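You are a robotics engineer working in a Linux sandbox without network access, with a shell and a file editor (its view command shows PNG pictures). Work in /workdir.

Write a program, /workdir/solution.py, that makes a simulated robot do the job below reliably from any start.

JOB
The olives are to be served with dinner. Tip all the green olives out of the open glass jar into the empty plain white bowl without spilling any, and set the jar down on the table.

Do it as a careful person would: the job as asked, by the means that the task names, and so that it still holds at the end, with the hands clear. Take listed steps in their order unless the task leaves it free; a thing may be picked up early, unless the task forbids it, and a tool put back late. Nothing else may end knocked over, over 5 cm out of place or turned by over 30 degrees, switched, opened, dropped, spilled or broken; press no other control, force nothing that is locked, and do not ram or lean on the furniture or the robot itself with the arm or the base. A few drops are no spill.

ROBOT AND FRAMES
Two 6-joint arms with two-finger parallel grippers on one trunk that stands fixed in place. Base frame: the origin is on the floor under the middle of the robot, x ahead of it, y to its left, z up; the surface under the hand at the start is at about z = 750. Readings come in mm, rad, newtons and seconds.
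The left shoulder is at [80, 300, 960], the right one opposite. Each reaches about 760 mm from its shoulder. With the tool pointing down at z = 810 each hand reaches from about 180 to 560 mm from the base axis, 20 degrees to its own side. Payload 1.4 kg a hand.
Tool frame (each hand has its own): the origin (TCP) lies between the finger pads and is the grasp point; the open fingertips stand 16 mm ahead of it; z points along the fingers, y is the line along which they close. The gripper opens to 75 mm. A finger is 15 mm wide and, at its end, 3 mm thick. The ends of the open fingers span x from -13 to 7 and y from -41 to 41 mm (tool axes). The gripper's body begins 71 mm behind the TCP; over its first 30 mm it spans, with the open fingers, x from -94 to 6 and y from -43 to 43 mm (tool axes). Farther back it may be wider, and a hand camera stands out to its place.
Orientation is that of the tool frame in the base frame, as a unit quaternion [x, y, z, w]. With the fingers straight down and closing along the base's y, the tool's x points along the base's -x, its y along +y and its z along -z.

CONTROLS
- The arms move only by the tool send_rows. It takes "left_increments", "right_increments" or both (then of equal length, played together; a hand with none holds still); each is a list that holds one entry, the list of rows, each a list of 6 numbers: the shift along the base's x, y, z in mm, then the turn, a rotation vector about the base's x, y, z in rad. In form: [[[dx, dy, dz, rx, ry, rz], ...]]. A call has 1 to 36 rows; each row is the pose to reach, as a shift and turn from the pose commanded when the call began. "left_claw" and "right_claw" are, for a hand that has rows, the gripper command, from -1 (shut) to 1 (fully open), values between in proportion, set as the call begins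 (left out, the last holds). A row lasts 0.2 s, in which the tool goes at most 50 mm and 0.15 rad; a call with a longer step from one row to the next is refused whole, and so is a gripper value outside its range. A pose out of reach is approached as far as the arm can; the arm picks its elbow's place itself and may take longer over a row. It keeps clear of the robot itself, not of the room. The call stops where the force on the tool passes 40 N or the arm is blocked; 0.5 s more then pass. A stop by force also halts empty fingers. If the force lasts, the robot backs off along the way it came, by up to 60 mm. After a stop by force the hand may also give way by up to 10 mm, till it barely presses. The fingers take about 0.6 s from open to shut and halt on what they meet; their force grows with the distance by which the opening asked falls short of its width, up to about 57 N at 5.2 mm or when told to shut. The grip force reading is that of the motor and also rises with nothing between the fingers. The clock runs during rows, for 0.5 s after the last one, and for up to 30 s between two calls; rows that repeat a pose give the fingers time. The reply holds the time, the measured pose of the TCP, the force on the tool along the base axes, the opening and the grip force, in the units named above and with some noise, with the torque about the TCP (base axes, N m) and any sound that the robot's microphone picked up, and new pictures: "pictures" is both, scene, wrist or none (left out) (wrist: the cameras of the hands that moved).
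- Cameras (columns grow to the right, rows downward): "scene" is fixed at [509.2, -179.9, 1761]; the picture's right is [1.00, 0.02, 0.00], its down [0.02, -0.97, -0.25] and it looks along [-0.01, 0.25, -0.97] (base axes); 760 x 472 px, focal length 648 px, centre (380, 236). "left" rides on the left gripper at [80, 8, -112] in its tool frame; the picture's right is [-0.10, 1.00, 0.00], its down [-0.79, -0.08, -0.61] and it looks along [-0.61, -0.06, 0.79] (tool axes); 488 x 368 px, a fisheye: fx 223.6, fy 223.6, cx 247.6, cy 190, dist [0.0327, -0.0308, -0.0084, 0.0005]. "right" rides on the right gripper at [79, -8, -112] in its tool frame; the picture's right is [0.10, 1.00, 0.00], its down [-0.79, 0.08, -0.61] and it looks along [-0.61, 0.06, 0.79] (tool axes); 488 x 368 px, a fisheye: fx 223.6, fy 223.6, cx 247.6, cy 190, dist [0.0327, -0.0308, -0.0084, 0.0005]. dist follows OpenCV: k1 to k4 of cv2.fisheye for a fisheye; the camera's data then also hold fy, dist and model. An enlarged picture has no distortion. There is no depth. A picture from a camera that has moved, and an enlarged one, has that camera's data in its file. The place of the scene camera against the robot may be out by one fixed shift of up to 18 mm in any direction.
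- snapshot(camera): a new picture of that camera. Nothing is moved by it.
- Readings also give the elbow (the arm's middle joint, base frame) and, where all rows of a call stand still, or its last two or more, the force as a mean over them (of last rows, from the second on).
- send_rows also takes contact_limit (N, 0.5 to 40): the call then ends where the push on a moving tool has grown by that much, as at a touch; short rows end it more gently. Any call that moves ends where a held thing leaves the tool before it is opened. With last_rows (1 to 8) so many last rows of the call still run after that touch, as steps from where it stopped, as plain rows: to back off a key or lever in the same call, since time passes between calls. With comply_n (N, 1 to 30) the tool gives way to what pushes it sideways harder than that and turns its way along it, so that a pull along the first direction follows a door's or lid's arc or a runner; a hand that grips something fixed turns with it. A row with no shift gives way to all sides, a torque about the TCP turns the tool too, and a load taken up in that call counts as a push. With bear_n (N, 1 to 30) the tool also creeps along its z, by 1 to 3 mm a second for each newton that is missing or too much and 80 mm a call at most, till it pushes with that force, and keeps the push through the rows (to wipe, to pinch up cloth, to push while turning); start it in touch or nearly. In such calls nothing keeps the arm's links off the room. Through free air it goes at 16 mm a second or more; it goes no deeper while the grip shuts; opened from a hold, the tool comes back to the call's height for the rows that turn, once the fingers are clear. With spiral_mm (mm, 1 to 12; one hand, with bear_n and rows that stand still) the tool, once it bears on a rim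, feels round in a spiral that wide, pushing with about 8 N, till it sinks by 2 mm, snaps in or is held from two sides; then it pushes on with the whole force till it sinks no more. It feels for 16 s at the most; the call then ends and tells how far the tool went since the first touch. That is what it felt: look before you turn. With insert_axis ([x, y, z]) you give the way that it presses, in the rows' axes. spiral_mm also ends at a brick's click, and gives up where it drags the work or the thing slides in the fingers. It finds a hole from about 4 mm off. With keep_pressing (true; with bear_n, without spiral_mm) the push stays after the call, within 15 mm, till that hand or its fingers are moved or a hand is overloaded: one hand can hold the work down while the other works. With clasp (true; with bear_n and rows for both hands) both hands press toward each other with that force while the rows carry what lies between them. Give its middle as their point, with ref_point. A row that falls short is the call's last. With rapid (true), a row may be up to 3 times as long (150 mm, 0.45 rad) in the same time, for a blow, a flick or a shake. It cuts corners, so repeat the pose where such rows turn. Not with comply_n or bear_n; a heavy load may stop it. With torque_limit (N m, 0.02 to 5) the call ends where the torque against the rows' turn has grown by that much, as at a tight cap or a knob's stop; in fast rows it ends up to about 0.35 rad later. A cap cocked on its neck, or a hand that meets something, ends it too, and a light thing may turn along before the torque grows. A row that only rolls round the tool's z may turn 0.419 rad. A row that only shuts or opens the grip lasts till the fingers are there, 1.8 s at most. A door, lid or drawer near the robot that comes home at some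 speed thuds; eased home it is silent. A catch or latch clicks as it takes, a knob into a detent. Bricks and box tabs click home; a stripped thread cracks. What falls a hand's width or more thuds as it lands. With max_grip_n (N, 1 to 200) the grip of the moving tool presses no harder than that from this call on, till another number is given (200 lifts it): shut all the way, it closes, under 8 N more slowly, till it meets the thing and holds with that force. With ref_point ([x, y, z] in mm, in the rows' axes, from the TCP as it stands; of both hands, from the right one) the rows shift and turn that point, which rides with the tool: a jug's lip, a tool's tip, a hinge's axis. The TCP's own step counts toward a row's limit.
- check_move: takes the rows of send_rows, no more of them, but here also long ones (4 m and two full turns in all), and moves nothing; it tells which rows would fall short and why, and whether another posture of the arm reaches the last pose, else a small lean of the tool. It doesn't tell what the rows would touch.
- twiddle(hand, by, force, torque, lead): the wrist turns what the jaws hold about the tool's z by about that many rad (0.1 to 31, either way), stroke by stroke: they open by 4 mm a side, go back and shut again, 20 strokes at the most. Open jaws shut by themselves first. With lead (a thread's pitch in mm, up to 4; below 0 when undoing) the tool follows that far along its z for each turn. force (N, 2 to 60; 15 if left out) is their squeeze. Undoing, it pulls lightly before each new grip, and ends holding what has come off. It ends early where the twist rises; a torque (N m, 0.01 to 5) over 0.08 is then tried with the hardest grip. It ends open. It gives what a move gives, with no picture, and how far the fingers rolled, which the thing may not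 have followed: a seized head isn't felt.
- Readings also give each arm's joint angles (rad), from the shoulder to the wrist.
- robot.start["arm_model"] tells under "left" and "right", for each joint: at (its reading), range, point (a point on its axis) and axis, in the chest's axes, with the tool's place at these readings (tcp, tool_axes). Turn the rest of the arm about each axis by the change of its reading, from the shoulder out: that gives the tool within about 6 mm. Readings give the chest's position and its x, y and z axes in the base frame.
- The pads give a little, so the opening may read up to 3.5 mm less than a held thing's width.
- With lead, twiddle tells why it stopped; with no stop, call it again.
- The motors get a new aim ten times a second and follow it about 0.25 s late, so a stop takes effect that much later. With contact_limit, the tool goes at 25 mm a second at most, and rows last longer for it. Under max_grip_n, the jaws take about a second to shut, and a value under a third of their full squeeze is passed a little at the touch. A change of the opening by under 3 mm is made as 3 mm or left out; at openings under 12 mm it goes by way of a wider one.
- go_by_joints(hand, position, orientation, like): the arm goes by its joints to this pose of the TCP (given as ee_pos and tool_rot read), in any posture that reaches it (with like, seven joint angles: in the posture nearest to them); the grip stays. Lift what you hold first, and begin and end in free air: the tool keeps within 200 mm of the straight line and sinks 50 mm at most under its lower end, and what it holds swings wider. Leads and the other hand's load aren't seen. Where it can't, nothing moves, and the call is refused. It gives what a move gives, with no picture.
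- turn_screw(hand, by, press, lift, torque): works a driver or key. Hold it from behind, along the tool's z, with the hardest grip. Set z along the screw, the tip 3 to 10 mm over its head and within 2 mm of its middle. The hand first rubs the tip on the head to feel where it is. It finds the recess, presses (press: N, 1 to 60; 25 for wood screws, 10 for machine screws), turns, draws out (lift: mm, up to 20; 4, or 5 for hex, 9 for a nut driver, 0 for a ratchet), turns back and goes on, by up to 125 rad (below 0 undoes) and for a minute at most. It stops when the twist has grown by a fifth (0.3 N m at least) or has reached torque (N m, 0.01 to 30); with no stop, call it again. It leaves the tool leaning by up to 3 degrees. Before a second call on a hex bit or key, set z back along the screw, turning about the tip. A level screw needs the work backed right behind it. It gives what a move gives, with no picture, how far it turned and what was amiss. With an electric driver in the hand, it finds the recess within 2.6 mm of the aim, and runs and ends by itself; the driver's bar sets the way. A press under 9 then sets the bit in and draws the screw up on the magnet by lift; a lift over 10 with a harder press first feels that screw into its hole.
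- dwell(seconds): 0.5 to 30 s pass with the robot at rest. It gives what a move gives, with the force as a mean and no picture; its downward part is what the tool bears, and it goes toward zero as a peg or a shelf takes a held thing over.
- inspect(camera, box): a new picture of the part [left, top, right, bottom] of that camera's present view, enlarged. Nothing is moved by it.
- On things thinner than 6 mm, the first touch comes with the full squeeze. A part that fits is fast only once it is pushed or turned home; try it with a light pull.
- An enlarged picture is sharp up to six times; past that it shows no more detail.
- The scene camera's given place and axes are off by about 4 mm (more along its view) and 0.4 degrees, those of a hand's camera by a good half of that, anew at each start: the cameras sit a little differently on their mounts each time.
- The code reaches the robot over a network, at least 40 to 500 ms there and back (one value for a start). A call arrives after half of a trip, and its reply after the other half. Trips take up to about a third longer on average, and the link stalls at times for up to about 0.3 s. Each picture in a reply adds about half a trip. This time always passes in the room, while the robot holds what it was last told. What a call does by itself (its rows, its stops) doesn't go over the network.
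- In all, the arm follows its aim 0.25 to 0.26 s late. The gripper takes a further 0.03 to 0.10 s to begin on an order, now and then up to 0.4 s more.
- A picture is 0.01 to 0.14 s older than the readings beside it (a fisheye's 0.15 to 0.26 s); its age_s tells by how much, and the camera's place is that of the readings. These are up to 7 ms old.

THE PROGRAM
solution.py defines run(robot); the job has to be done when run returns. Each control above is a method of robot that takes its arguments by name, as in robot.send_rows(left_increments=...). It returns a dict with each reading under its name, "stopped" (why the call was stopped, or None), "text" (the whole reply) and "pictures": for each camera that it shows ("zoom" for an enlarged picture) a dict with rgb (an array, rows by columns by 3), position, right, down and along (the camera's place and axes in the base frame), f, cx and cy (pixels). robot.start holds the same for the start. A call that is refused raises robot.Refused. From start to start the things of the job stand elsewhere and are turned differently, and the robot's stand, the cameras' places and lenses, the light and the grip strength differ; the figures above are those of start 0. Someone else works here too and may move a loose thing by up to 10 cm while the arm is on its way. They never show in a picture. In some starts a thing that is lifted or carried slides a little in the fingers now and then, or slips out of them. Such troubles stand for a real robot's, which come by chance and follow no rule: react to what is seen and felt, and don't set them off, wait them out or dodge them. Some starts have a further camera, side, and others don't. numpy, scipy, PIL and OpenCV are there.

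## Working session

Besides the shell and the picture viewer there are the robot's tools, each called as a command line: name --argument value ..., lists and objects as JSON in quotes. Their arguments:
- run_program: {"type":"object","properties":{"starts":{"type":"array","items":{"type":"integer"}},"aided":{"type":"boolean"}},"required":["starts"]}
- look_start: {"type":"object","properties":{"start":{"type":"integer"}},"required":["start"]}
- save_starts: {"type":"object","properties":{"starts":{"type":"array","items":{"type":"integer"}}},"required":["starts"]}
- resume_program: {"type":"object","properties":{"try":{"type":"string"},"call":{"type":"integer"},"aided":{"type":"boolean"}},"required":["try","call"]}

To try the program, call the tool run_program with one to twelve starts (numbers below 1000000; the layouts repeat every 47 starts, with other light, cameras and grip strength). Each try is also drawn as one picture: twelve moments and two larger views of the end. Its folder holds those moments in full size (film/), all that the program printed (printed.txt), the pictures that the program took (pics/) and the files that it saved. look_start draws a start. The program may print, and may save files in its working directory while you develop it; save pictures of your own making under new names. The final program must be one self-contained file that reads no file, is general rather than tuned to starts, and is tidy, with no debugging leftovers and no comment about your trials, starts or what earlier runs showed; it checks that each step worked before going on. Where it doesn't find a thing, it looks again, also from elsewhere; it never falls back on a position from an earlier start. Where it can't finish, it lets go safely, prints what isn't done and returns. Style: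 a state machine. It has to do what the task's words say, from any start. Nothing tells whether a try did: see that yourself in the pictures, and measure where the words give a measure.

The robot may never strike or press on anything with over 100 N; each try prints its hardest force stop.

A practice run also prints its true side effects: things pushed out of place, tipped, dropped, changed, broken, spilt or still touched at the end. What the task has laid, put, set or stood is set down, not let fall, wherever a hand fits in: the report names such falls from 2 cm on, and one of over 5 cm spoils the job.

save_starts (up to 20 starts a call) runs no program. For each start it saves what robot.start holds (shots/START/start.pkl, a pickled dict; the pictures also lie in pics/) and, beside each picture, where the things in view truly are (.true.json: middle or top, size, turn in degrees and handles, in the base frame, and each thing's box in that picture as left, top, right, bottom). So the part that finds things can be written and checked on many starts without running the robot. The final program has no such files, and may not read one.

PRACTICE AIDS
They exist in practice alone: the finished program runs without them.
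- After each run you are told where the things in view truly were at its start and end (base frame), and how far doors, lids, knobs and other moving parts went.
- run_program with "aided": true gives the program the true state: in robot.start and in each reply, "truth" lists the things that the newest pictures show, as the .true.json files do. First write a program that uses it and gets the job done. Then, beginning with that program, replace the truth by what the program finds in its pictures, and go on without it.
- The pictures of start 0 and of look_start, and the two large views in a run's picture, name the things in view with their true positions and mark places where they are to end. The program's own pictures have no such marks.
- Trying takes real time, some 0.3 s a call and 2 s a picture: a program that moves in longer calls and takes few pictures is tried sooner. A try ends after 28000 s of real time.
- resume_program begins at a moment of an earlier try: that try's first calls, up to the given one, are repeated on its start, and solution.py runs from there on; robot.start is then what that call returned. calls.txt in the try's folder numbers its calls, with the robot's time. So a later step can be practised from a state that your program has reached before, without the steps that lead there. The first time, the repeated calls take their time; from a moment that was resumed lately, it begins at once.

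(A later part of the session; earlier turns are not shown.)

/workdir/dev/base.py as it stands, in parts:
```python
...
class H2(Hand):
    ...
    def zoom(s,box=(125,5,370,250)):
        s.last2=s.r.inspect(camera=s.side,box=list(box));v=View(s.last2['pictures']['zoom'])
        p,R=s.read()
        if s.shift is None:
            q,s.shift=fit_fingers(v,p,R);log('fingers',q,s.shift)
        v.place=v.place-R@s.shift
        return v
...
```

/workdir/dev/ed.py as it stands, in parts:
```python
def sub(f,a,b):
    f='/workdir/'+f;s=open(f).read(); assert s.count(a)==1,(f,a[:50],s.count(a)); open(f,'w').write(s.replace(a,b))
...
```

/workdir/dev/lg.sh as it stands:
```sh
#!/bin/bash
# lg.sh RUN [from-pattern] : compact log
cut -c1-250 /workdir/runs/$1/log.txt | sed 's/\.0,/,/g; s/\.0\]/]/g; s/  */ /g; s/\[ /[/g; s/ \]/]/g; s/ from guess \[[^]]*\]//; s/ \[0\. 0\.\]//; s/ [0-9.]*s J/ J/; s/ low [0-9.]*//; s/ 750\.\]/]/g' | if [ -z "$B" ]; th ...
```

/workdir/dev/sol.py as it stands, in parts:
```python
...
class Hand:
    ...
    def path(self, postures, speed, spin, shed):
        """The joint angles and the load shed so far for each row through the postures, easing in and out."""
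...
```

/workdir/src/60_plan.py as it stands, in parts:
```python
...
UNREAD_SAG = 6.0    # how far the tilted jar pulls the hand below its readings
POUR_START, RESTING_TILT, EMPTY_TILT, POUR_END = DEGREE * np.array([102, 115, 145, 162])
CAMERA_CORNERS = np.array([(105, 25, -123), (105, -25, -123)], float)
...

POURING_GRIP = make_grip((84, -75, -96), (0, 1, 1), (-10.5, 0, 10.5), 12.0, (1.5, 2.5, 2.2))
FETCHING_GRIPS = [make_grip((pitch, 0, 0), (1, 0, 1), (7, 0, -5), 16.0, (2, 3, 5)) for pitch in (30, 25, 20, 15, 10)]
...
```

```bash
cd /workdir; dev/lg.sh 050_start144 '== grasp' | grep -v find_; dev/lg.sh 050_start171 '== lift' | grep -v find_; grep -H "Trouble\|slid" runs/04[4-9]*/printed.txt | cut -c1-130; for d in runs/050_*; do grep -A1 '== pour' $d/log.txt | tail -1; done
```

```text
== grasp #22 left jar [536. 140.] bowl [494. -116.] lid [546. 246.] 
 #23 fit_mouth q 0.75 [529.2 145.5 890.5] [-3.9 -0.3] off [2.2 -1.2 -0.5] lean [0. -0.4 0.2] J[534, 143, 816] tilt 0
 #23 fit_mouth q 0.75 [529.2 145.6 890.5] [-3.9 -0.4] off [2.2 -1.2 -0.6] lean [0. -0.5 0.1] J[534, 143, 816] tilt 0
 #24 move t 45.8 n 5 [528.6 153.2 888.6] err [0.1 -0. -2.2] wr [82.9 -75.8 -92.1] sag 0.013 W 0.0 gap 75.0 J[534, 143, 816] tilt 0
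 #25 fit_mouth q 0.74 [529.3 145.6 891.] [-3.9 -0.6] off [3. -0.4 -0.6] lean [-0.3 -1.1 -1.1] J[534, 143, 816] tilt 0
 #25 fit_mouth q 0.74 [529.3 145.6 891.] [-3.8 -0.5] off [3. -0.4 -0.6] lean [-0.3 -1.1 -1.2] J[534, 143, 816] tilt 0
 #26 move t 49.8 n 5 [529.2 152.6 891.9] err [0.3 -0.4 0.3] wr [82.5 -76.7 -91.4] sag 0.014 W 0.0 gap 75.0 J[534, 143, 816] tilt 0
 #27 fit_mouth q 0.72 [529.1 145.8 890.6] [-4.1 -0.4] off [-0.8 0.6 -0.5] lean [-0.5 -1.8 -2.] J[534, 143, 816] tilt 0
 #27 fit_mouth q 0.72 [529.1 145.8 890.6] [-4.1 -0.4] off [-0.8 0.6 -0.6] lean [-0.5 -1.8 -2.] J[534, 143, 816] tilt 0
 #28 fingers -1 62.4 54.4 [529.4 152.4 891.7] J[536, 143, 817] tilt 2
== lift #28 left jar [536. 140.] bowl [494. -116.] lid [546. 246.] 
 #29 fit_mouth q 0.64 [532.8 145.1 890.8] [-1.4 0.1] off [-0.7 -2.9 0.2] lean [-1.3 -2.1 -4.9] J[536, 143, 817] tilt 2
 #30 move t 58.2 n 12 [530.4 155. 953.5] err [1.4 2.7 44.3] wr [80. -83.4 -89.8] sag 0.002 W 0.0 gap 0.0 J[534, 144, 816] tilt 0
== recover #30 left jar [536. 140.] bowl [494. -116.] lid [546. 246.] 
 #31 move t 60.5 n 9 [530.7 155.3 1005.3] err [0.4 0.4 -4.7] wr [80.1 -83.3 -90.4] sag 0.024 W 0.0 gap 0.0 J[534, 144, 816] tilt 0
 #32 fingers 1 75.0 0.1 [530.8 155.3 1008.1] J[534, 144, 816] tilt 0
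 #33 move t 67.8 n 22 [337.7 495.5 1005.9] err [2.5 2.8 -4.1] wr [89.2 0. 0.1] sag 0.010 W 0.0 gap 75.0 J[534, 144, 816] tilt 0
== survey #34 left jar [536. 140.] bowl [494. -116.] lid [546. 246.] 
== plan #37 left jar [534. 142.] bowl [494. -116.] lid [550. 246.] 
== sight_bowl #37 left jar [534. 142.] bowl [494. -116.] lid [550. 246.] 
 #38 fingers -1 0.0 37.4 [335.3 494.8 1008.5] J[534, 144, 816] tilt 0
 #39 move t 77.9 n 28 [473.2 -41.4 983.4] err [-0.1 -0.1 0.6] wr [-0.1 -68.2 -104.3] sag 0.017 W 0.0 gap 0.0 J[534, 144, 816] tilt 0
 #40 fit_bowl q 0.63 [498.7 -117. 825.9] [-2.8 -0.1] J[534, 144, 816] tilt 0
 #41 fingers 1 74.6 0.1 [473. -41.5 982.7] J[534, 144, 816] tilt 0
== approach #41 left jar [534. 142.] bowl [494. -116.] lid [550. 246.] [84. -75. -96.]
 #42 move t 85.9 n 20 [511.1 228.5 946.1] err [-1. 1.8 1.3] wr [84.5 -74.9 -95.2] sag 0.013 W 0.0 gap 74.6 J[534, 144, 816] tilt 0
 #43 fit_mouth q 0.70 [530.9 153.4 892.8] [-1.3 -1.9] off [-32.5 0. 81.4] lean [0.3 -1.4 1.2] J[534, 144, 816] tilt 0
 #43 fit_mouth q 0.73 [530.8 153.6 893.] [-1.3 -1.9] off [-32.3 0. 81.2] lean [0.3 -1.4 1.2] J[534, 144, 816] tilt 0
== descend #45 left jar [534. 142.] bowl [494. -116.] lid [546. 246.] 
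 #46 move t 92.9 n 12 [528.4 160.4 924.6] err [-1.7 -0.6 -1.5] wr [83.5 -73.4 -94.9] sag 0.014 W 0.0 gap 74.6 J[534, 144, 816] tilt 0
 #47 fit_mouth q 0.80 [531.9 146.6 891.1] [-3.2 0.7] off [-29.2 -1.2 15.7] lean [0.4 2.7 1.4] J[534, 144, 816] tilt 0
 #47 fit_mouth q 0.80 [531.8 146.5 890.9] [-3.3 0.9] off [-29.4 -1.1 15.8] lean [0.4 2.8 1.5] J[534, 144, 816] tilt 0
 #48 move t 97.8 n 7 [531.9 153.8 901.4] err [0.6 -0.1 0.8] wr [83.3 -75.9 -92.9] sag 0.014 W 0.0 gap 74.6 J[534, 144, 816] tilt 0
 #49 fit_mouth q 0.77 [530. 146. 890.5] [-3.8 0.1] off [-9.6 3.1 2.6] lean [-0. -0.4 -0.1] J[534, 144, 816] tilt 0
 #49 fit_mouth q 0.77 [530. 146. 890.6] [-3.9 0.1] off [-9.6 3.2 2.6] lean [-0. -0.5 -0.] J[534, 144, 816] tilt 0
 #50 move t 102.3 n 6 [528.1 153.5 890.6] err [-1.4 0.1 -0.8] wr [85. -75.4 -91.2] sag 0.008 W 0.0 gap 74.6 J[534, 144, 816] tilt 0
== grasp #50 left jar [534. 142.] bowl [494. -116.] lid [546. 246.] 
 #51 fit_mouth q 0.75 [529.5 146. 890.3] [-3.8 -0.2] off [0.5 -0.9 0.] lean [-0. -0.3 -0.] J[534, 144, 816] tilt 0
 #51 fit_mouth q 0.75 [529.5 146. 890.4] [-3.8 -0.2] off [0.5 -0.9 -0.] lean [0. -0.3 0.] J[534, 144, 816] tilt 0
 #52 fingers -1 62.7 54.9 [527.9 153.7 889.6] J[537, 141, 817] tilt 1
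== lift #52 left jar [534. 142.] bowl [494. -116.] lid [546. 246.] 
 #53 fit_mouth q 0.61 [530.3 143.4 892.3] [-1.7 -2.1] off [4. -2. 2.] lean [-0.6 -2.4 -2.1] J[537, 141, 817] tilt 1
 #54 move t 110.7 n 12 [529.9 153.7 909.9] err [1.8 -0.3 1.9] wr [83.7 -76. -91.8] sag 0.113 W 6.2 gap 62.7 J[538, 140, 835] tilt 2
 #57 fit_slide q 0.59 [532.8 143.5 912.3] [-2.1 -1.6] SLIDE 0.5 J[538, 140, 835] tilt 2
== pour #57 left jar [534. 142.] bowl [494. -116.] lid [546. 246.] Style(swing=-68, nods=(0, -10), penalty=2) 
 TEXT ['heard: thud']
 AIM true-mine (out, left, up) [172.1 -15.8 -154.4] tilt mine 112 true 71 rim-true [-1.3 -4.3 12.9]
 #58 move t 113.6 n 31 [510.9 -115.6 952.3] err [22.3 -7.6 63.] wr [-9. -68. -73.4] sag 0.002 W 0.0 gap 0.0 J[718, -231, 810] tilt 71
{'name': 'jar of green olives', 'centre': [718, -231, 810], 'size': [84, 84, 133], 'yaw': 140, 'tilt': 71, 'foot_top_z': [748, 871]}
{'name': 'cereal bowl', 'centre': [494, -114, 784], 'size': [150, 148, 68], 'yaw': -102, 'tilt': 0, 'foot_top_z': [750, 818]}
['jar of green olives', 'cereal bowl', 'lid', 'dinner fork', 'piece of stuffing', 'rows', 'tongs', 'pint glass', 'stuffed squash', 'place mat', 'dinner plate']
== lift #30 right jar [482. 58.] bowl [596. -190.] lid [548. 252.] 
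 #31 fit_mouth q 0.54 [471.7 65.4 890.3] [-0.4 -0.1] off [-0.2 -0.1 0.2] lean [0. -3.4 0.] J[477, 58, 817] tilt 0
 #32 move t 64.1 n 12 [463.5 68.2 913.8] err [-1.2 -0.6 4.9] wr [85.8 -79.7 -93.9] sag 0.108 W 5.8 gap 63.1 J[477, 58, 839] tilt 1
 #35 fit_slide q 0.50 [470.3 64.6 913.5] [-1.3 0.2] SLIDE -0.2 J[477, 58, 839] tilt 1
== pour #35 right jar [482. 58.] bowl [596. -190.] lid [550. 244.] Style(swing=-78, nods=(0, -5), penalty=0) 
 AIM true-mine (out, left, up) [10.9 0.2 5.1] tilt mine 144 true 141 rim-true [0.4 4.6 3.7]
 #36 move t 72.0 n 32 [589.9 -179.2 879.5] err [-0.4 0.6 -0.4] wr [-3.5 -77.7 -38.7] sag 0.107 W 5.0 gap 62.9 J[642, -167, 935] tilt 141
== shake_out #36 right jar [482. 58.] bowl [596. -190.] lid [550. 244.] 
 AIM true-mine (out, left, up) [9.2 -0.4 8.6] tilt mine 162 true 160 rim-true [0.4 4.6 3.7]
 #37 move t 75.2 n 13 [590.2 -177.9 881.5] err [0.2 0.8 0.9] wr [-4.8 -78.2 -20.3] sag 0.087 W 4.8 gap 62.9 J[626, -181, 950] tilt 160
 AIM true-mine (out, left, up) [12.6 -0.2 0.2] tilt mine 115 true 111 rim-true [0.4 4.6 3.7]
 #38 move t 82.5 n 33 [597.7 -175.5 936.7] err [-0.2 0.4 2.3] wr [-1.3 -77.8 -67.] sag 0.105 W 4.4 gap 62.9 J[668, -148, 961] tilt 111
 #39 fit_slide q 0.31 [608. -177.7 935.7] [-45. -26.8] SLIDE 6.0 J[668, -148, 961] tilt 111
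 #39 fit_mouth q 0.38 [604.6 -173.5 936.1] [-48.4 -21.3] off [-6.7 3.2 -4.2] lean [-0.1 3.2 -0.5] J[668, -148, 961] tilt 111
== bring_back #39 right jar [482. 58.] bowl [596. -190.] lid [550. 244.] 
 AIM true-mine (out, left, up) [-34.2 121.4 -132.7] tilt mine 15 true 91 rim-true [2.6 3.8 3.7]
 #42 move t 87.5 n 16 [465.1 68.2 999.] err [-0.5 -1.1 79.4] wr [70.8 -75.1 -95.2] sag 0.001 W 0.0 gap 0.0 J[364, 105, 791] tilt 91
{'name': 'jar of green olives', 'centre': [364, 105, 791], 'size': [84, 84, 133], 'yaw': -104, 'tilt': 91, 'foot_top_z': [731, 851]}
{'name': 'cereal bowl', 'centre': [601, -188, 784], 'size': [150, 148, 68], 'yaw': 17, 'tilt': 0, 'foot_top_z': [750, 818]}
['jar of green olives', 'cereal bowl', 'lid', 'dinner fork', 'piece of stuffing', 'rows', 'stuffed squash', 'place mat', 'dinner plate', 'pint glass']
runs/045_start1/printed.txt:Trouble in 'fetch': stopped in row 14 (left hand): the held thing left the tool; the commanded pose is
runs/045_start24/printed.txt:The jar has slid in the fingers; taking it anew.
runs/045_start38/printed.txt:Trouble in 'fetch': stopped in row 12 (left hand): the held thing left the tool; the commanded pose i
runs/045_start38/printed.txt:Trouble in 'fetch': stopped in row 12 (left hand): the held thing left the tool; the commanded pose i
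runs/045_start38/printed.txt:Trouble in 'pour': stopped in row 6 (left hand): the held thing left the tool; the commanded pose is 
runs/045_start45/printed.txt:Trouble in 'fetch': stopped in row 16 (left hand): the held thing left the tool; the commanded pose i
runs/046_start18/printed.txt:The jar has slid in the fingers; taking it anew.
runs/046_start18/printed.txt:Trouble in 'pour': stopped in row 8 (left hand): the held thing left the tool; the commanded pose is 
runs/046_start19/printed.txt:The jar has slid in the fingers; taking it anew.
runs/046_start23/printed.txt:Trouble in 'grasp': the fingers closed on nothing
runs/046_start6/printed.txt:Trouble in 'fetch': stopped in row 13 (left hand): the held thing left the tool; the commanded pose is
runs/046_start6/printed.txt:Trouble in 'pour': stopped in row 5 (right hand): the held thing left the tool; the commanded pose is 
runs/046_start6/printed.txt:Trouble in 'fetch': stopped in row 12 (left hand): the held thing left the tool; the commanded pose is
runs/048_start29/printed.txt:The jar has slid in the fingers; taking it anew.
runs/048_start35/printed.txt:Trouble in 'grasp': the fingers closed on nothing
runs/048_start35/printed.txt:Trouble in 'recover': stopped in row 14 (left hand): the held thing left the tool; the commanded pose
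runs/048_start35/printed.txt:Trouble in 'grasp': the fingers closed on nothing
runs/048_start35/printed.txt:Trouble in 'recover': stopped in row 16 (left hand): the held thing left the tool; the commanded pose
runs/048_start35/printed.txt:Trouble in 'lift': stopped in row 11 (right hand): the held thing left the tool; the commanded pose i
runs/048_start37/printed.txt:Trouble in 'lift': stopped in row 11 (right hand): the held thing left the tool; the commanded pose i
runs/048_start41/printed.txt:Trouble in 'fetch': stopped in row 20 (left hand): the held thing left the tool; the commanded pose i
runs/049_start106/printed.txt:Trouble in 'pour': stopped in row 6 (right hand): the held thing left the tool; the commanded pose i
runs/049_start112/printed.txt:Trouble in 'fetch': stopped in row 12 (left hand): the held thing left the tool; the commanded pose 
runs/049_start112/printed.txt:Trouble in 'bring_back': stopped in row 11 (left hand): the held thing left the tool; the commanded 
runs/049_start119/printed.txt:Trouble in 'fetch': stopped in row 14 (left hand): the held thing left the tool; the commanded pose 
runs/049_start121/printed.txt:Trouble in 'fetch': stopped in row 3 (left hand): the arm was blocked; the commanded pose is now the
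runs/049_start129/printed.txt:Trouble in 'fetch': stopped in row 11 (left hand): the held thing left the tool; the commanded pose 
runs/049_start129/printed.txt:Trouble in 'lift': stopped in row 11 (right hand): the held thing left the tool; the commanded pose 
   AIM true-mine (out, left, up) [ 4.1 -4.6  4.1] tilt mine 144 true 142 rim-true [ 1.2 -4.7 10. ]
   TEXT ['heard: thud']
   AIM true-mine (out, left, up) [ 7.  -6.8  6.7] tilt mine 144 true 142 rim-true [-5.6  0.6  8. ]
   AIM true-mine (out, left, up) [10.9  0.2  5.1] tilt mine 144 true 141 rim-true [0.4 4.6 3.7]
   AIM true-mine (out, left, up) [ 4.  -1.8  3.3] tilt mine 145 true 145 rim-true [ 6.3 -1.2  1.8]
   AIM true-mine (out, left, up) [6.2 3.6 4. ] tilt mine 145 true 144 rim-true [-0.4  6.7  3.5]
```

```bash
cd /workdir; for d in runs/04[689]_* runs/050_*; do echo -n "$(basename $d) "; sed -n '/== shake_out/,/== bring_back/p;/== bring_back/,/== let_go/p' $d/log.txt | grep -E 'fit_slide|fit_mouth' | sed 's/.*fit_slide q \([0-9.]*\).*SLIDE \([-0-9.]*\).*/S \1 \2;/; s/.*fit_mouth q \([0-9.]*\).*off \(\[[^]]*\]\) lean \(\[[^]]*\]\).*/M \1 \2 \3;/' | head -4| tr '\n' ' ' | sed 's/  */ /g'; echo; done; dev/lg.sh 049_start112 '== pour' | grep -v find_ | head -24
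```

```text
046_start12 S 0.50 -1.7; 
046_start15 S 0.60 -2.5; 
046_start17 S 0.39 -2.7; 
046_start18 
046_start19 S 0.07 -2.2; M 0.45 [8.1 1.4 3. ] [ 0.1 -0.4 0.3]; 
046_start20 S 0.25 11.2; M 0.49 [ 4.9 2.6 11.1] [ 1.1 -4.8 4.2]; 
046_start22 S 0.18 -3.5; M 0.28 [1.2 1.6 3.2] [0.4 2.4 1.6]; 
046_start23 S 0.22 -3.7; M 0.35 [ 2.3 5.6 -0.4] [ 1.6 -2.9 5.9]; 
046_start26 S 0.11 2.2; M 0.29 [3.9 4.6 5.5] [1.5 2.4 5.6]; 
046_start6 S 0.24 1.7; M 0.33 [4.9 4.1 3.5] [ 1.1 -5.1 4.3]; 
046_start7 S 0.44 -3.2; 
046_start9 S 0.24 -2.5; M 0.34 [4.1 0.4 4.9] [-0.5 0.9 -1.7]; 
048_start28 S 0.62 -2.0; S 0.57 -0.2; 
048_start29 S 0.40 -0.2; M 0.53 [0.9 0.8 0.4] [-0.5 -2.2 -2. ]; S 0.57 1.7; M 0.67 [-2. 0.3 1.6] [-0.1 -2.1 -0.5]; 
048_start31 S 0.42 -1.7; M 0.48 [1.1 0.1 2.6] [-0.1 -3.6 -0.4]; S 0.29 -4.0; M 0.60 [3.2 1.8 2.8] [-0. 0.8 -0.1]; 
048_start32 S 0.12 -1.0; M 0.65 [7.1 1. 1.3] [-0.1 9.2 -0.4]; S 0.16 -3.5; M 0.73 [4.6 0.7 1.9] [0.1 9.4 0.4]; 
048_start33 S 0.44 -1.2; M 0.50 [ 1.5 -1. 3.3] [0.2 1.7 0.8]; S 0.58 -0.2; 
048_start35 S 0.22 -0.2; M 0.50 [ 2. -0.1 4.4] [-0.4 6. -1.5]; S 0.38 1.0; M 0.61 [-2.1 -0.3 4.6] [-0.2 5.9 -0.9]; 
048_start37 S 0.48 4.0; M 0.63 [-3.2 -0.3 0.5] [-0.6 -4.9 -2.4]; S 0.60 7.2; 
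048_start39 S 0.57 -2.5; M 0.63 [4.4 0.9 3.8] [-0.1 -1.5 -0.3]; S 0.73 0.2; 
048_start40 S 0.47 -1.2; M 0.49 [ 3.1 -0.9 -1.6] [-0.1 -1.9 -0.5]; S 0.53 -3.2; 
048_start41 S 0.32 1.5; M 0.48 [-1.6 1.2 0.2] [-0.4 1.6 -1.6]; S 0.32 10.7; M 0.50 [-6.3 0.3 1.6] [-0.2 -3.8 -0.7]; 
048_start42 S 0.50 -3.5; M 0.52 [ 2.4 1.7 -0.7] [-0. 0.2 -0.2]; S 0.65 -0.2; 
048_start45 S 0.29 -4.0; M 0.45 [3.4 0.2 0.5] [ 0.1 -0. 0.2]; S 0.47 4.0; M 0.62 [-3.2 -0.9 1.5] [ 0.1 -3.6 0.4]; 
049_start100 S 0.55 -1.0; S 0.56 0.5; 
049_start106 S 0.60 -2.0; S 0.70 0.0; 
049_start112 S 0.34 1.0; M 0.48 [-4. -0.2 2.3] [-0.6 4.9 -2.4]; M 0.77 [-33.9 6. 87.6] [ 0.9 -0.3 3.5]; M 0.78 [-33.7 6. 87.4] [ 1. -0.5 3.8]; 
049_start118 S 0.32 -4.0; M 0.46 [2.5 5.1 2. ] [ 1.3 -0.8 5. ]; S 0.45 -3.0; M 0.48 [ 2.6 -1.3 -0.9] [ 1. -1.3 3.9]; 
049_start119 S 0.59 -3.5; S 0.40 4.2; M 0.60 [-2.8 -0.7 0.3] [ 0.5 -2.3 1.8]; 
049_start121 S 0.58 -1.0; S 0.46 1.2; M 0.58 [-0.7 -0.8 -1.1] [-0. -3.7 -0.1]; 
049_start123 S 0.34 -1.7; M 0.40 [ 0.2 -0.4 2.5] [-0.4 1. -1.4]; S 0.60 -0.2; 
049_start129 S 0.40 -2.5; M 0.53 [ 2.2 1.4 -0.5] [0.1 0.1 0.5]; S 0.52 10.5; 
049_start132 S 0.27 -2.5; M 0.40 [1.3 1.1 3. ] [0.4 3.3 1.5]; S 0.43 5.2; M 0.48 [-3.8 0.8 0.6] [-0. 2.4 -0.1]; 
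049_start44 S 0.46 -2.5; M 0.46 [ 1.8 1.2 -1.5] [ 0.1 -0.7 0.3]; S 0.53 0.2; 
049_start46 S 0.47 -1.7; M 0.50 [-0.1 -0. -0.7] [-0.8 -6.5 -3. ]; S 0.54 0.2; 
049_start95 S 0.53 -2.0; M 0.58 [ 1.3 -1.9 0.2] [-0.4 -1.2 -1.5]; S 0.61 3.2; 
050_start143 S 0.58 -0.2; M 0.62 [-1.4 -0.9 0.6] [-1.1 -3.1 -4.3]; S 0.66 0.0; 
050_start144 
050_start149 S 0.49 2.0; M 0.53 [-1.9 0.7 2.6] [-0.1 -0.3 -0.4]; S 0.50 2.0; M 0.64 [-2.9 1.3 2.7] [-0.3 2.8 -1.1]; 
050_start171 S 0.31 6.0; M 0.38 [-6.7 3.2 -4.2] [-0.1 3.2 -0.5]; 
050_start184 S 0.59 -3.0; S 0.64 0.2; 
050_start218 S 0.32 3.0; M 0.46 [-4. 1.3 -1.5] [-0.4 0.3 -1.6]; S 0.25 11.7; M 0.51 [-9.2 0.3 0.9] [-0.4 -6.9 -1.5]; 
== pour #81 left jar [588. 124.] bowl [418. -84.] lid [504. 248.] Style(swing=-78, nods=(0, -5), penalty=0) 
 AIM true-mine (out, left, up) [3.3 -9.4 5.2] tilt mine 145 true 141 rim-true [-0.3 -5.7 5.3]
 #82 move t 166.8 n 32 [415.4 -82.5 878.9] err [0. 0.1 -2.6] wr [-3.4 -77.7 -32.1] sag 0.095 W 5.5 gap 62.8 J[444, -119, 933] tilt 141
== shake_out #82 left jar [588. 124.] bowl [418. -84.] lid [504. 248.] 
 AIM true-mine (out, left, up) [-0.2 -12.6 4.2] tilt mine 162 true 158 rim-true [-0.3 -5.7 5.3]
 #83 move t 170.3 n 14 [417.7 -82. 883.7] err [1.4 -0.8 2.1] wr [-4.9 -77.8 -11.8] sag 0.081 W 5.1 gap 62.8 J[420, -113, 946] tilt 158
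 AIM true-mine (out, left, up) [3. -13.2 2.2] tilt mine 116 true 113 rim-true [-0.3 -5.7 5.3]
 #84 move t 178.2 n 36 [436.1 -96.4 899.3] err [0.4 -0.2 6.7] wr [-2.2 -78. -61.5] sag 0.090 W 3.8 gap 62.8 J[484, -143, 925] tilt 113
 #85 fit_slide q 0.34 [434.1 -104.3 899.] [-42. 27.3] SLIDE 1.0 J[484, -143, 925] tilt 113
 #85 fit_mouth q 0.48 [435.6 -106.4 901.] [-40.2 31.9] off [-4. -0.2 2.3] lean [-0.6 4.9 -2.4] J[484, -143, 925] tilt 113
== bring_back #85 left jar [588. 124.] bowl [418. -84.] lid [504. 248.] 
 AIM true-mine (out, left, up) [-12.2 11.8 -44.1] tilt mine 5 true 0 rim-true [-2.8 -4.9 5.3]
 #88 move t 184.3 n 15 [587.8 112.4 937.4] err [1.2 1.8 23.6] wr [82.2 -74.3 -92.8] sag 0.001 W 0.0 gap 0.0 J[580, 117, 816] tilt 0
== recover #88 left jar [588. 124.] bowl [418. -84.] lid [504. 248.] 
 AIM true-mine (out, left, up) [-1.1 11.7 -116.1] tilt mine 5 true 0 rim-true [-2.8 -4.9 5.3]
 #89 move t 187.3 n 11 [577.1 112.7 1009.4] err [1. 0.5 -0.6] wr [82.7 -74.3 -92.8] sag 0.018 W 0.0 gap 0.0 J[580, 117, 816] tilt 0
 #90 fingers 1 74.5 0.0 [576.4 113. 1011.1] J[580, 117, 816] tilt 0
 AIM true-mine (out, left, up) [-88.1 -450.6 -153.6] tilt mine 66 true 0 rim-true [-5.2 -2.3 5.3]
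 #91 move t 194.3 n 21 [336.8 494.9 1009.5] err [1.7 2.4 -0.5] wr [89.6 0.1 0.2] sag 0.012 W 0.0 gap 74.5 J[580, 117, 816] tilt 0
== survey #93 left jar [588. 124.] bowl [418. -84.] lid [504. 248.] 
== plan #97 left jar [586. 116.] bowl [418. -84.] lid [504. 248.] 
== approach #97 left jar [586. 116.] bowl [418. -84.] lid [504. 248.] [84. -75. -96.]
 #98 move t 203.8 n 24 [570.3 201.6 944.5] err [-0.3 -0.5 -0.3] wr [84.8 -75. -95.2] sag 0.018 W 0.0 gap 74.5 J[580, 117, 816] tilt 0
 #99 fit_mouth q 0.77 [578.7 118.4 888.4] [-3.7 -0.9] off [-33.9 6. 87.6] lean [0.9 -0.3 3.5] J[580, 117, 816] tilt 0
```

```bash
cd /workdir; ls runs/050_start171/pics | grep png | tail -8; python3 - <<'EOF'
import cv2,glob,numpy as np
fs=sorted(glob.glob('/workdir/runs/050_start171/pics/*zoom.png'))[-3:]+sorted(glob.glob('/workdir/runs/050_start218/pics/*zoom.png'))[-5:-2]
im=[cv2.resize(cv2.imread(f),(430,400)) for f in fs]
cv2.imwrite('/workdir/view/a.png',np.vstack([np.hstack(im[:3]),np.hstack(im[3:])]))
EOF
```

```text
035_zoom.png
037_zoom.png
040_scene.png
041_side.png
042_zoom.png
048_zoom.png
049_scene.png
050_side.png
```

View /workdir/view/a.png

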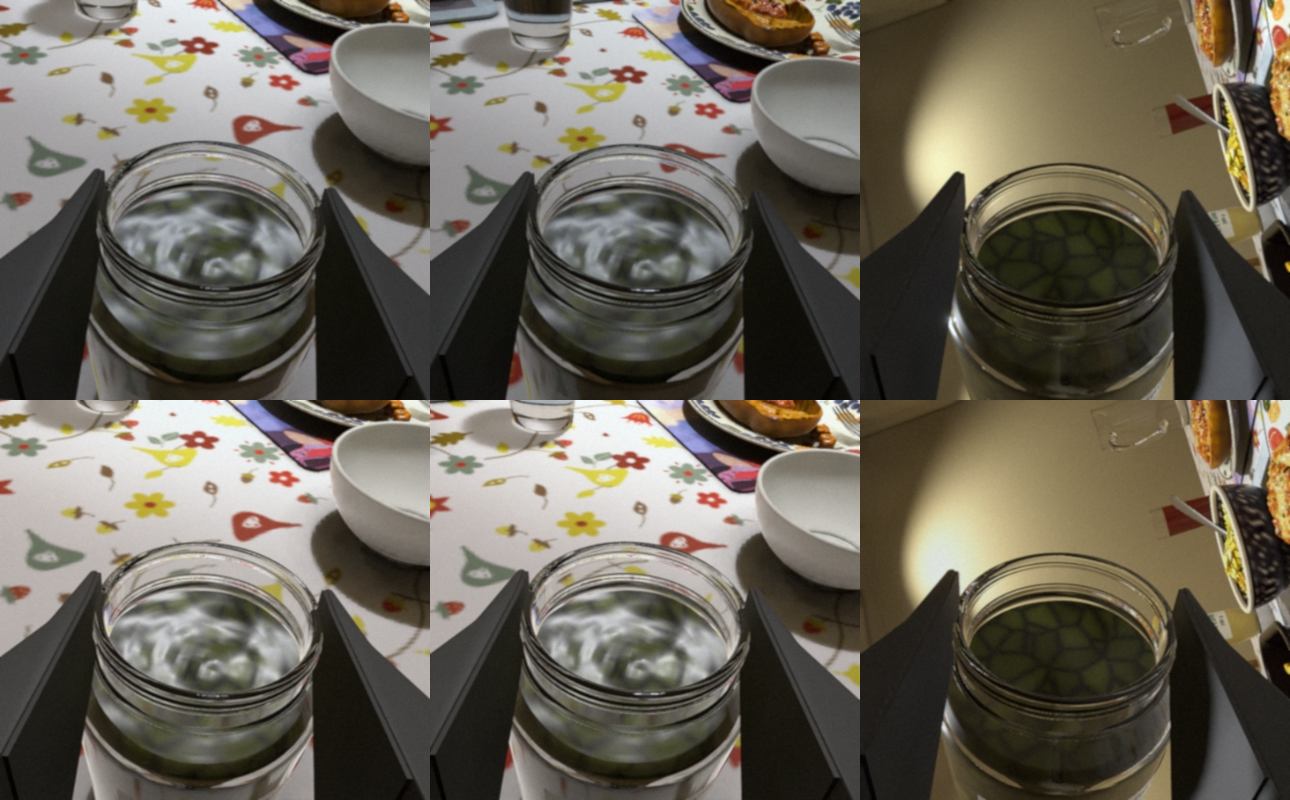

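```bash
cd /workdir; cat dev/g2.py; for r in 048 049 050; do python3 dev/g2.py $r; done | cut -c1-190 | sed 's/  */ /g'; python3 dev/g3.py 049 | sed 's/  */ /g' | cut -c1-150; tail -n3 runs/045_start38/log.txt runs/046_start18/log.txt | grep "'jar.*centre"
```

```text
import glob,re,sys
for d in sorted(sum((glob.glob(f'runs/{r}_start*') for r in sys.argv[1:]),[])):
    L=open(d+'/log.txt').read().splitlines()
    for i,l in enumerate(L):
        if l.startswith('== lift'):
            pre=[x for x in L[:i] if 'fit_mouth' in x][-1];g=L[i-1].split()
            j=i+1
            while j<len(L) and not L[j].startswith('=='):j+=1
            seg=L[i:j];nxt=L[j].split()[1] if j<len(L) else 'END'
            sl=[re.search(r'SLIDE (\S+)',x).group(1) for x in seg if 'SLIDE' in x]
            mv=[x for x in seg if ' move ' in x][0]
            res=nxt
            if nxt=='pour':
                m=[x for x in L[j:] if ' move ' in x][0];gap=float(re.search(r'gap (\S+)',m).group(1));res='ok' if gap>50 else 'DROP IN SWEEP'
            print(d[5:].ljust(12),l.split()[3][0],re.sub(r'\s+',' ',re.search(r'off .*lean \[[^]]*\]',pre).group(0)).ljust(50),g[3],g[4],re.search(r'W \S+ gap \S+',mv).group(0),re.search(r'tilt \S+ low \S+',mv).group(0) if 'tilt' in mv else '',sl,res)
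048_start28 r off [ 0.9 0.5 -0.3] lean [0.4 0.5 1.4] 63.0 53.4 W 6.9 gap 63.0 tilt 2 low 762.0 ['0.7'] ok
048_start29 r off [-0.9 -1.6 -0.8] lean [-0.1 -2.4 -0.5] 63.1 51.0 W 5.5 gap 63.1 tilt 0 low 772.0 ['5.2'] set_down
048_start29 r off [ 0.5 -0.4 -0. ] lean [-0. -0.4 -0.1] 63.3 54.1 W 6.4 gap 63.1 tilt 1 low 765.0 ['-0.2'] ok
048_start31 l off [-0.3 -0.1 -0. ] lean [ 0.8 -5.5 2.8] 63.3 49.2 W 6.2 gap 63.3 tilt 1 low 767.0 ['0.0'] ok
048_start32 r off [-0.5 -0.8 -0.4] lean [-0. -1. -0.] 63.0 57.1 W 6.8 gap 63.0 tilt 1 low 763.0 ['0.5'] ok
048_start33 l off [-1.1 -0.4 -0.3] lean [0.2 3. 0.6] 62.9 51.9 W 5.7 gap 62.9 tilt 0 low 770.0 ['-0.0'] ok
048_start35 r off [0.1 2.5 0.7] lean [0.2 1.5 0.7] 62.9 53.8 W 0.0 gap 0.0 tilt 0 low 750.0 [] recover
048_start35 r off [-1.2 -1.3 1.6] lean [0.1 1.9 0.2] 63.0 53.8 W 5.7 gap 63.0 tilt 1 low 771.0 ['1.2'] ok
048_start37 r off [-0.9 -1.8 -0.6] lean [-0.3 -2.1 -1.2] 63.3 54.5 W 0.0 gap 0.0 tilt 0 low 750.0 [] recover
048_start37 r off [-0.8 0.7 -1. ] lean [-0.5 -0.9 -1.7] 63.3 54.9 W 6.0 gap 63.0 tilt 1 low 770.0 ['-0.5'] ok
048_start39 r off [ 0.5 -1. -1.4] lean [ 0.2 -0.2 0.8] 63.0 59.2 W 5.2 gap 63.0 tilt 1 low 775.0 ['0.0'] ok
048_start40 r off [ 0.6 -0.5 -0.9] lean [-0. -1.1 -0.1] 63.5 60.6 W 6.6 gap 63.5 tilt 1 low 764.0 ['0.2'] ok
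048_start41 r off [-0.1 -1.9 1.3] lean [0.3 0.6 1.3] 63.1 55.0 W 5.3 gap 63.1 tilt 1 low 774.0 ['1.0'] ok
048_start42 r off [ 1.1 -1.1 -1.9] lean [ 0. -0.1 0.1] 63.1 51.1 W 6.7 gap 63.1 tilt 1 low 766.0 ['0.0'] ok
048_start45 r off [-0.1 -1. -1.3] lean [ 0.4 -0.7 1.5] 63.1 50.4 W 6.5 gap 63.1 tilt 0 low 766.0 ['-0.5'] ok
049_start100 r off [-1. -0.5 1.2] lean [-0.2 0.4 -0.8] 63.0 50.6 W 6.7 gap 63.0 tilt 1 low 764.0 ['0.2'] ok
049_start106 r off [-0.2 -1.9 -1.5] lean [-0.8 -0.3 -2.9] 63.0 58.1 W 6.7 gap 63.0 tilt 1 low 765.0 ['0.2'] DROP IN SWEEP
049_start106 r off [0.7 0.8 0.2] lean [ 0. -0. 0.] 63.4 58.0 W 6.1 gap 63.4 tilt 1 low 769.0 ['-0.0'] ok
049_start112 l off [-0.7 -0.5 -1.2] lean [-0.1 0.3 -0.3] 63.2 55.0 W 7.0 gap 63.2 tilt 1 low 762.0 ['-0.2'] ok
049_start118 r off [-0. -0.3 -0.3] lean [0.1 0.8 0.5] 63.3 52.2 W 5.6 gap 63.3 tilt 1 low 773.0 ['0.0'] ok
049_start119 r off [-0.4 -1.3 -0. ] lean [-0. 0.2 -0.1] 63.4 54.6 W 6.1 gap 63.4 tilt 0 low 769.0 ['-0.0'] ok
049_start121 r off [ 0.7 -0.4 -1.7] lean [-0.7 -1.3 -2.5] 63.2 51.9 W 5.4 gap 63.1 tilt 1 low 773.0 ['-0.2'] ok
049_start123 l off [-0.5 -1.9 0.9] lean [-0.1 1.9 -0.5] 63.0 53.9 W 6.6 gap 63.0 tilt 1 low 764.0 ['-0.7'] ok
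049_start129 r off [-1.1 0.8 0. ] lean [-0. -0.6 -0.1] 63.0 54.2 W 0.0 gap 0.0 tilt 0 low 750.0 [] recover
049_start129 r off [-0.9 1.2 -1. ] lean [ 0.3 -0.2 1.1] 63.3 53.4 W 7.0 gap 63.1 tilt 1 low 762.0 ['0.2'] ok
049_start132 l off [ 1.3 -1.4 -0.7] lean [0.4 0.9 1.3] 63.1 54.6 W 6.6 gap 63.1 tilt 0 low 765.0 ['0.2'] ok
049_start44 r off [-0.3 0.5 -0.9] lean [ 0. -1.4 0.1] 63.1 57.0 W 6.1 gap 63.1 tilt 4 low 767.0 ['0.2'] ok
049_start46 r off [ 0.3 1. -0.1] lean [-0.9 -5.8 -3.2] 63.1 50.5 W 6.3 gap 63.1 tilt 1 low 770.0 ['0.7'] ok
049_start95 r off [ 0. -0.6 -0.7] lean [-0.9 -0.8 -3.2] 63.1 55.5 W 6.4 gap 63.1 tilt 0 low 767.0 ['1.0'] ok
050_start143 l off [-1.4 1.6 -0.3] lean [-0.4 -2.7 -1.4] 63.5 54.5 W 6.1 gap 63.5 tilt 0 low 769.0 ['-0.2'] ok
050_start144 l off [-0.8 0.6 -0.6] lean [-0.5 -1.8 -2. ] 62.4 54.4 W 0.0 gap 0.0 tilt 0 low 750.0 [] recover
050_start144 l off [ 0.5 -0.9 -0. ] lean [ 0. -0.3 0. ] 62.7 54.9 W 6.2 gap 62.7 tilt 2 low 767.0 ['0.5'] DROP IN SWEEP
050_start149 l off [ 1.1 -1. -0.6] lean [ 0.1 -0.7 0.5] 63.0 57.1 W 6.2 gap 63.0 tilt 0 low 770.0 ['-0.7'] ok
050_start171 r off [-1. -0.8 0.2] lean [-0. -3. -0.] 63.1 51.8 W 5.8 gap 63.1 tilt 1 low 772.0 ['-0.2'] ok
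050_start184 r off [ 0.2 -0. -0.7] lean [ 0. -0.4 0.1] 63.3 50.9 W 6.4 gap 63.3 tilt 1 low 766.0 ['0.0'] ok
050_start218 r off [-1.3 -0.3 -0.4] lean [ 0.1 -0.5 0.4] 63.1 52.2 W 6.4 gap 63.1 tilt 1 low 765.0 ['-0.2'] ok
049_start100 q 0.45 off [0.2 2. 1.8] 63.7 gap 63.7 tilt 2 low 765.0
049_start106 q 0.42 off [ 0.4 1.8 -2.5] 62.6 gap 62.3 tilt 2 low 764.0
049_start106 q 0.48 off [-1.3 -0.7 0.6] 64.1 gap 63.4 tilt 2 low 766.0
049_start112 q 0.45 off [ 0.4 0.9 -3. ] 63.6 gap 0.0 tilt 0 low 750.0
049_start118 q 0.52 off [-1.8 2.2 -1. ] 64.4 gap 64.0 tilt 1 low 768.0
049_start119 q 0.50 off [ 1.5 -2.7 -0.9] 63.8 gap 0.0 tilt 0 low 750.0
049_start119 q 0.48 off [ 1.3 0. -4.4] 63.9 gap 63.8 tilt 2 low 768.0
049_start121 q 0.43 off [ 1.6 -2.4 -3.6] 63.8 gap 63.6 tilt 12 low 805.0
049_start123 q 0.40 off [-1.5 0. -2.1] 64.5 gap 62.1 tilt 2 low 766.0
049_start129 q 0.49 off [-0.2 -2.4 -1.5] 64.0 gap 0.0 tilt 0 low 750.0
049_start129 q 0.50 off [-0.6 -1.1 0. ] 63.8 gap 63.1 tilt 2 low 762.0
049_start132 q 0.48 off [-1.3 -1.5 0.1] 64.5 gap 63.4 tilt 0 low 767.0
049_start44 q 0.48 off [-1.6 -0.3 0.9] 63.6 gap 63.1 tilt 2 low 766.0
049_start46 q 0.42 off [-0.2 0.1 -3.3] 62.9 gap 62.7 tilt 1 low 765.0
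049_start95 q 0.50 off [-0.6 -1.7 0. ] 64.1 gap 63.7 tilt 2 low 769.0
{'name': 'jar of green olives', 'centre': [745.0, 69.0, 792.0], 'size': [84.0, 84.0, 133.0], 'yaw': -77.0, 'tilt': 90, 'foot_top_z': [741.0, 842.0]}
{'name': 'jar of green olives', 'centre': [711.0, -126.0, 792.0], 'size': [84.0, 84.0, 133.0], 'yaw': -134.0, 'tilt': 90, 'foot_top_z': [736.0, 848.0]}
```

```bash
cd /workdir; python3 - <<'EOF'
import sys; sys.path.insert(0,'dev')
from ed import *
P='src/60_plan.py'
sub(P,"[102, 115, 145, 162]","[102, 135, 145, 162]")
sub(P,"(-10.5, 0, 10.5), 12.0,","(-10.5, 0, 10.5), 14.0,")
EOF
cp dev/x11.py dev/x14.py; echo "THROW = 58.0" >> dev/x14.py; dev/build.sh x14
```

```text
1302 solution.py
```

run_program --starts '[143,144,149,171,184,218,112,129]' --aided true

```text
start 143: the program ran to its end; ended at 99 s after 48 calls; force stops 0; side effects: none; picture: runs/051_start143/film.png
truly, at the start (base frame, mm): jar of green olives middle [485.0, 98.0, 816.0], turned 50.0 degrees; cereal bowl middle [448.0, -74.0, 784.0], turned -156.0 degrees; lid middle [500.0, 300.0, 757.0], turned -90.0 degrees; dinner fork middle [655.0, -333.0, 772.0], turned 19.0 degrees; piece of stuffing middle [713.0, -270.0, 769.0], turned -51.0 degrees; piece of stuffing middle [734.0, -277.0, 768.0], turned -90.0 degrees; place mat middle [781.0, -276.0, 752.0], turned -90.0 degrees; dinner plate middle [790.0, -284.0, 765.0], turned -90.0 degrees; stuffed squash middle [803.0, -239.0, 783.0]
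truly, at the end (base frame, mm): jar of green olives middle [489.0, 91.0, 816.0], turned 42.0 degrees; cereal bowl middle [448.0, -74.0, 784.0], turned -156.0 degrees; lid middle [500.0, 300.0, 757.0], turned -90.0 degrees; dinner fork middle [655.0, -333.0, 772.0], turned 19.0 degrees
Done: the olives are in the bowl and the jar stands on the table.

start 144: the program ran to its end; ended at 322 s after 143 calls; force stops 0; side effects: none; picture: runs/051_start144/film.png
truly, at the start (base frame, mm): jar of green olives middle [534.0, 143.0, 816.0], turned -122.0 degrees; cereal bowl middle [499.0, -116.0, 784.0], turned -101.0 degrees; lid middle [550.0, 250.0, 757.0], turned -90.0 degrees; dinner fork middle [705.0, -383.0, 772.0], turned 19.0 degrees; piece of stuffing middle [763.0, -320.0, 769.0], turned -51.0 degrees; piece of stuffing middle [784.0, -327.0, 768.0], turned -90.0 degrees
truly, at the end (base frame, mm): jar of green olives middle [473.0, 71.0, 816.0], turned -132.0 degrees; cereal bowl middle [499.0, -116.0, 784.0], turned -101.0 degrees; lid middle [550.0, 250.0, 757.0], turned -90.0 degrees
The jar did not tip far enough; taking it anew.
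Trouble in 'lift': stopped in row 12 (right hand): the held thing left the tool; the commanded pose is now the measured one
Done: the olives are in the bowl and the jar stands on the table.

start 149: the program ran to its end; ended at 275 s after 131 calls; force stops 0; side effects: none; picture: runs/051_start149/film.png
truly, at the start (base frame, mm): jar of green olives middle [592.0, 191.0, 816.0], turned 29.0 degrees; cereal bowl middle [517.0, -49.0, 784.0], turned 122.0 degrees; lid middle [550.0, 300.0, 757.0], turned -90.0 degrees; dinner fork middle [705.0, -333.0, 772.0], turned 19.0 degrees; piece of stuffing middle [763.0, -270.0, 769.0], turned -51.0 degrees; piece of stuffing middle [784.0, -277.0, 768.0], turned -90.0 degrees
truly, at the end (base frame, mm): jar of green olives middle [574.0, 156.0, 816.0], turned 21.0 degrees; cereal bowl middle [517.0, -49.0, 784.0], turned 122.0 degrees; lid middle [550.0, 300.0, 757.0], turned -90.0 degrees
truly, parts that move: burger sauce bottle flip lid turns from 0 (shut) to 150 (open) degrees: -0 at the start, -0 to -0 on the way, -0 at the end; tongs arm turns from 0 (shut) to 44 (open) degrees: -0 at the start, -0 to -0 on the way, -0 at the end
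Trouble in 'pour': stopped in row 6 (left hand): the held thing left the tool; the commanded pose is now the measured one
Trouble in 'fetch': stopped in row 12 (left hand): the held thing left the tool; the commanded pose is now the measured one
Done: the olives are in the bowl and the jar stands on the table.

start 171: the program ran to its end; ended at 170 s after 82 calls; force stops 0; side effects: none; picture: runs/051_start171/film.png
truly, at the start (base frame, mm): jar of green olives middle [477.0, 59.0, 816.0], turned -42.0 degrees; cereal bowl middle [601.0, -188.0, 784.0], turned 17.0 degrees; lid middle [550.0, 250.0, 757.0], turned -90.0 degrees; dinner fork middle [705.0, -383.0, 772.0], turned 19.0 degrees; piece of stuffing middle [763.0, -320.0, 769.0], turned -51.0 degrees; piece of stuffing middle [784.0, -327.0, 768.0], turned -90.0 degrees
truly, at the end (base frame, mm): jar of green olives middle [774.0, -94.0, 816.0], turned -96.0 degrees; cereal bowl middle [601.0, -188.0, 784.0], turned 17.0 degrees; lid middle [550.0, 250.0, 757.0], turned -90.0 degrees
The jar has slid in the fingers; taking it anew.
Trouble in 'pour': stopped in row 10 (right hand): the held thing left the tool; the commanded pose is now the measured one
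The jar is out of reach.
Not done: the olives are not all known to be in the bowl.

start 184: the program ran to its end; ended at 110 s after 45 calls; force stops 0; side effects: none; picture: runs/051_start184/film.png
truly, at the start (base frame, mm): jar of green olives middle [538.0, -50.0, 816.0], turned 62.0 degrees; cereal bowl middle [561.0, -237.0, 784.0], turned 165.0 degrees; lid middle [550.0, 200.0, 757.0], turned -90.0 degrees; dinner fork middle [705.0, -433.0, 772.0], turned 19.0 degrees; piece of stuffing middle [763.0, -370.0, 769.0], turned -51.0 degrees; piece of stuffing middle [784.0, -377.0, 768.0], turned -90.0 degrees
truly, at the end (base frame, mm): jar of green olives middle [540.0, -49.0, 816.0], turned 62.0 degrees; cereal bowl middle [561.0, -237.0, 784.0], turned 165.0 degrees; lid middle [550.0, 200.0, 757.0], turned -90.0 degrees; dinner fork middle [705.0, -433.0, 772.0], turned 19.0 degrees
Done: the olives are in the bowl and the jar stands on the table.

start 218: the program ran to its end; ended at 136 s after 58 calls; force stops 0; side effects: none; picture: runs/051_start218/film.png
truly, at the start (base frame, mm): jar of green olives middle [477.0, 59.0, 816.0], turned -42.0 degrees; cereal bowl middle [601.0, -188.0, 784.0], turned 17.0 degrees; lid middle [550.0, 250.0, 757.0], turned -90.0 degrees; dinner fork middle [705.0, -383.0, 772.0], turned 19.0 degrees; piece of stuffing middle [763.0, -320.0, 769.0], turned -51.0 degrees; piece of stuffing middle [784.0, -327.0, 768.0], turned -90.0 degrees
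truly, at the end (base frame, mm): jar of green olives middle [483.0, 57.0, 816.0], turned -44.0 degrees; cereal bowl middle [601.0, -188.0, 784.0], turned 17.0 degrees; lid middle [550.0, 250.0, 757.0], turned -90.0 degrees
Done: the olives are in the bowl and the jar stands on the table.

start 112: the program ran to its end; ended at 168 s after 76 calls; force stops 0; side effects: none; picture: runs/051_start112/film.png
truly, at the start (base frame, mm): jar of green olives middle [596.0, 125.0, 816.0], turned 74.0 degrees; cereal bowl middle [419.0, -86.0, 784.0], turned -166.0 degrees; lid middle [500.0, 250.0, 757.0], turned -90.0 degrees; dinner fork middle [655.0, -383.0, 772.0], turned 19.0 degrees; piece of stuffing middle [713.0, -320.0, 769.0], turned -51.0 degrees; piece of stuffing middle [734.0, -327.0, 768.0], turned -90.0 degrees; place mat middle [781.0, -326.0, 752.0], turned -90.0 degrees; dinner plate middle [790.0, -334.0, 765.0], turned -90.0 degrees; stuffed squash middle [803.0, -289.0, 783.0]
truly, at the end (base frame, mm): jar of green olives middle [560.0, 116.0, 816.0], turned 76.0 degrees; cereal bowl middle [419.0, -86.0, 784.0], turned -167.0 degrees; lid middle [500.0, 250.0, 757.0], turned -90.0 degrees; dinner fork middle [655.0, -383.0, 772.0], turned 19.0 degrees
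truly, parts that move: tongs arm turns from 0 (shut) to 44 (open) degrees: -0 at the start, -0 to -0 on the way, -0 at the end; burger sauce bottle flip lid turns from 0 (shut) to 150 (open) degrees: -0 at the start, -0 to -0 on the way, -0 at the end
Done: the olives are in the bowl and the jar stands on the table.

start 129: the program ran to its end; ended at 206 s after 93 calls; force stops 0; side effects: none; picture: runs/051_start129/film.png
truly, at the start (base frame, mm): jar of green olives middle [599.0, 56.0, 816.0], turned -39.0 degrees; cereal bowl middle [550.0, -203.0, 784.0], turned -17.0 degrees; lid middle [600.0, 250.0, 757.0], turned -90.0 degrees; dinner fork middle [755.0, -383.0, 772.0], turned 19.0 degrees; piece of stuffing middle [813.0, -320.0, 769.0], turned -51.0 degrees
truly, at the end (base frame, mm): jar of green olives middle [476.0, -23.0, 816.0], turned -47.0 degrees; cereal bowl middle [550.0, -203.0, 784.0], turned -17.0 degrees; lid middle [600.0, 250.0, 757.0], turned -90.0 degrees
truly, parts that move: tongs arm turns from 0 (shut) to 44 (open) degrees: -0 at the start, -0 to -0 on the way, -0 at the end
Trouble in 'fetch': stopped in row 12 (left hand): the held thing left the tool; the commanded pose is now the measured one
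Done: the olives are in the bowl and the jar stands on the table.
```

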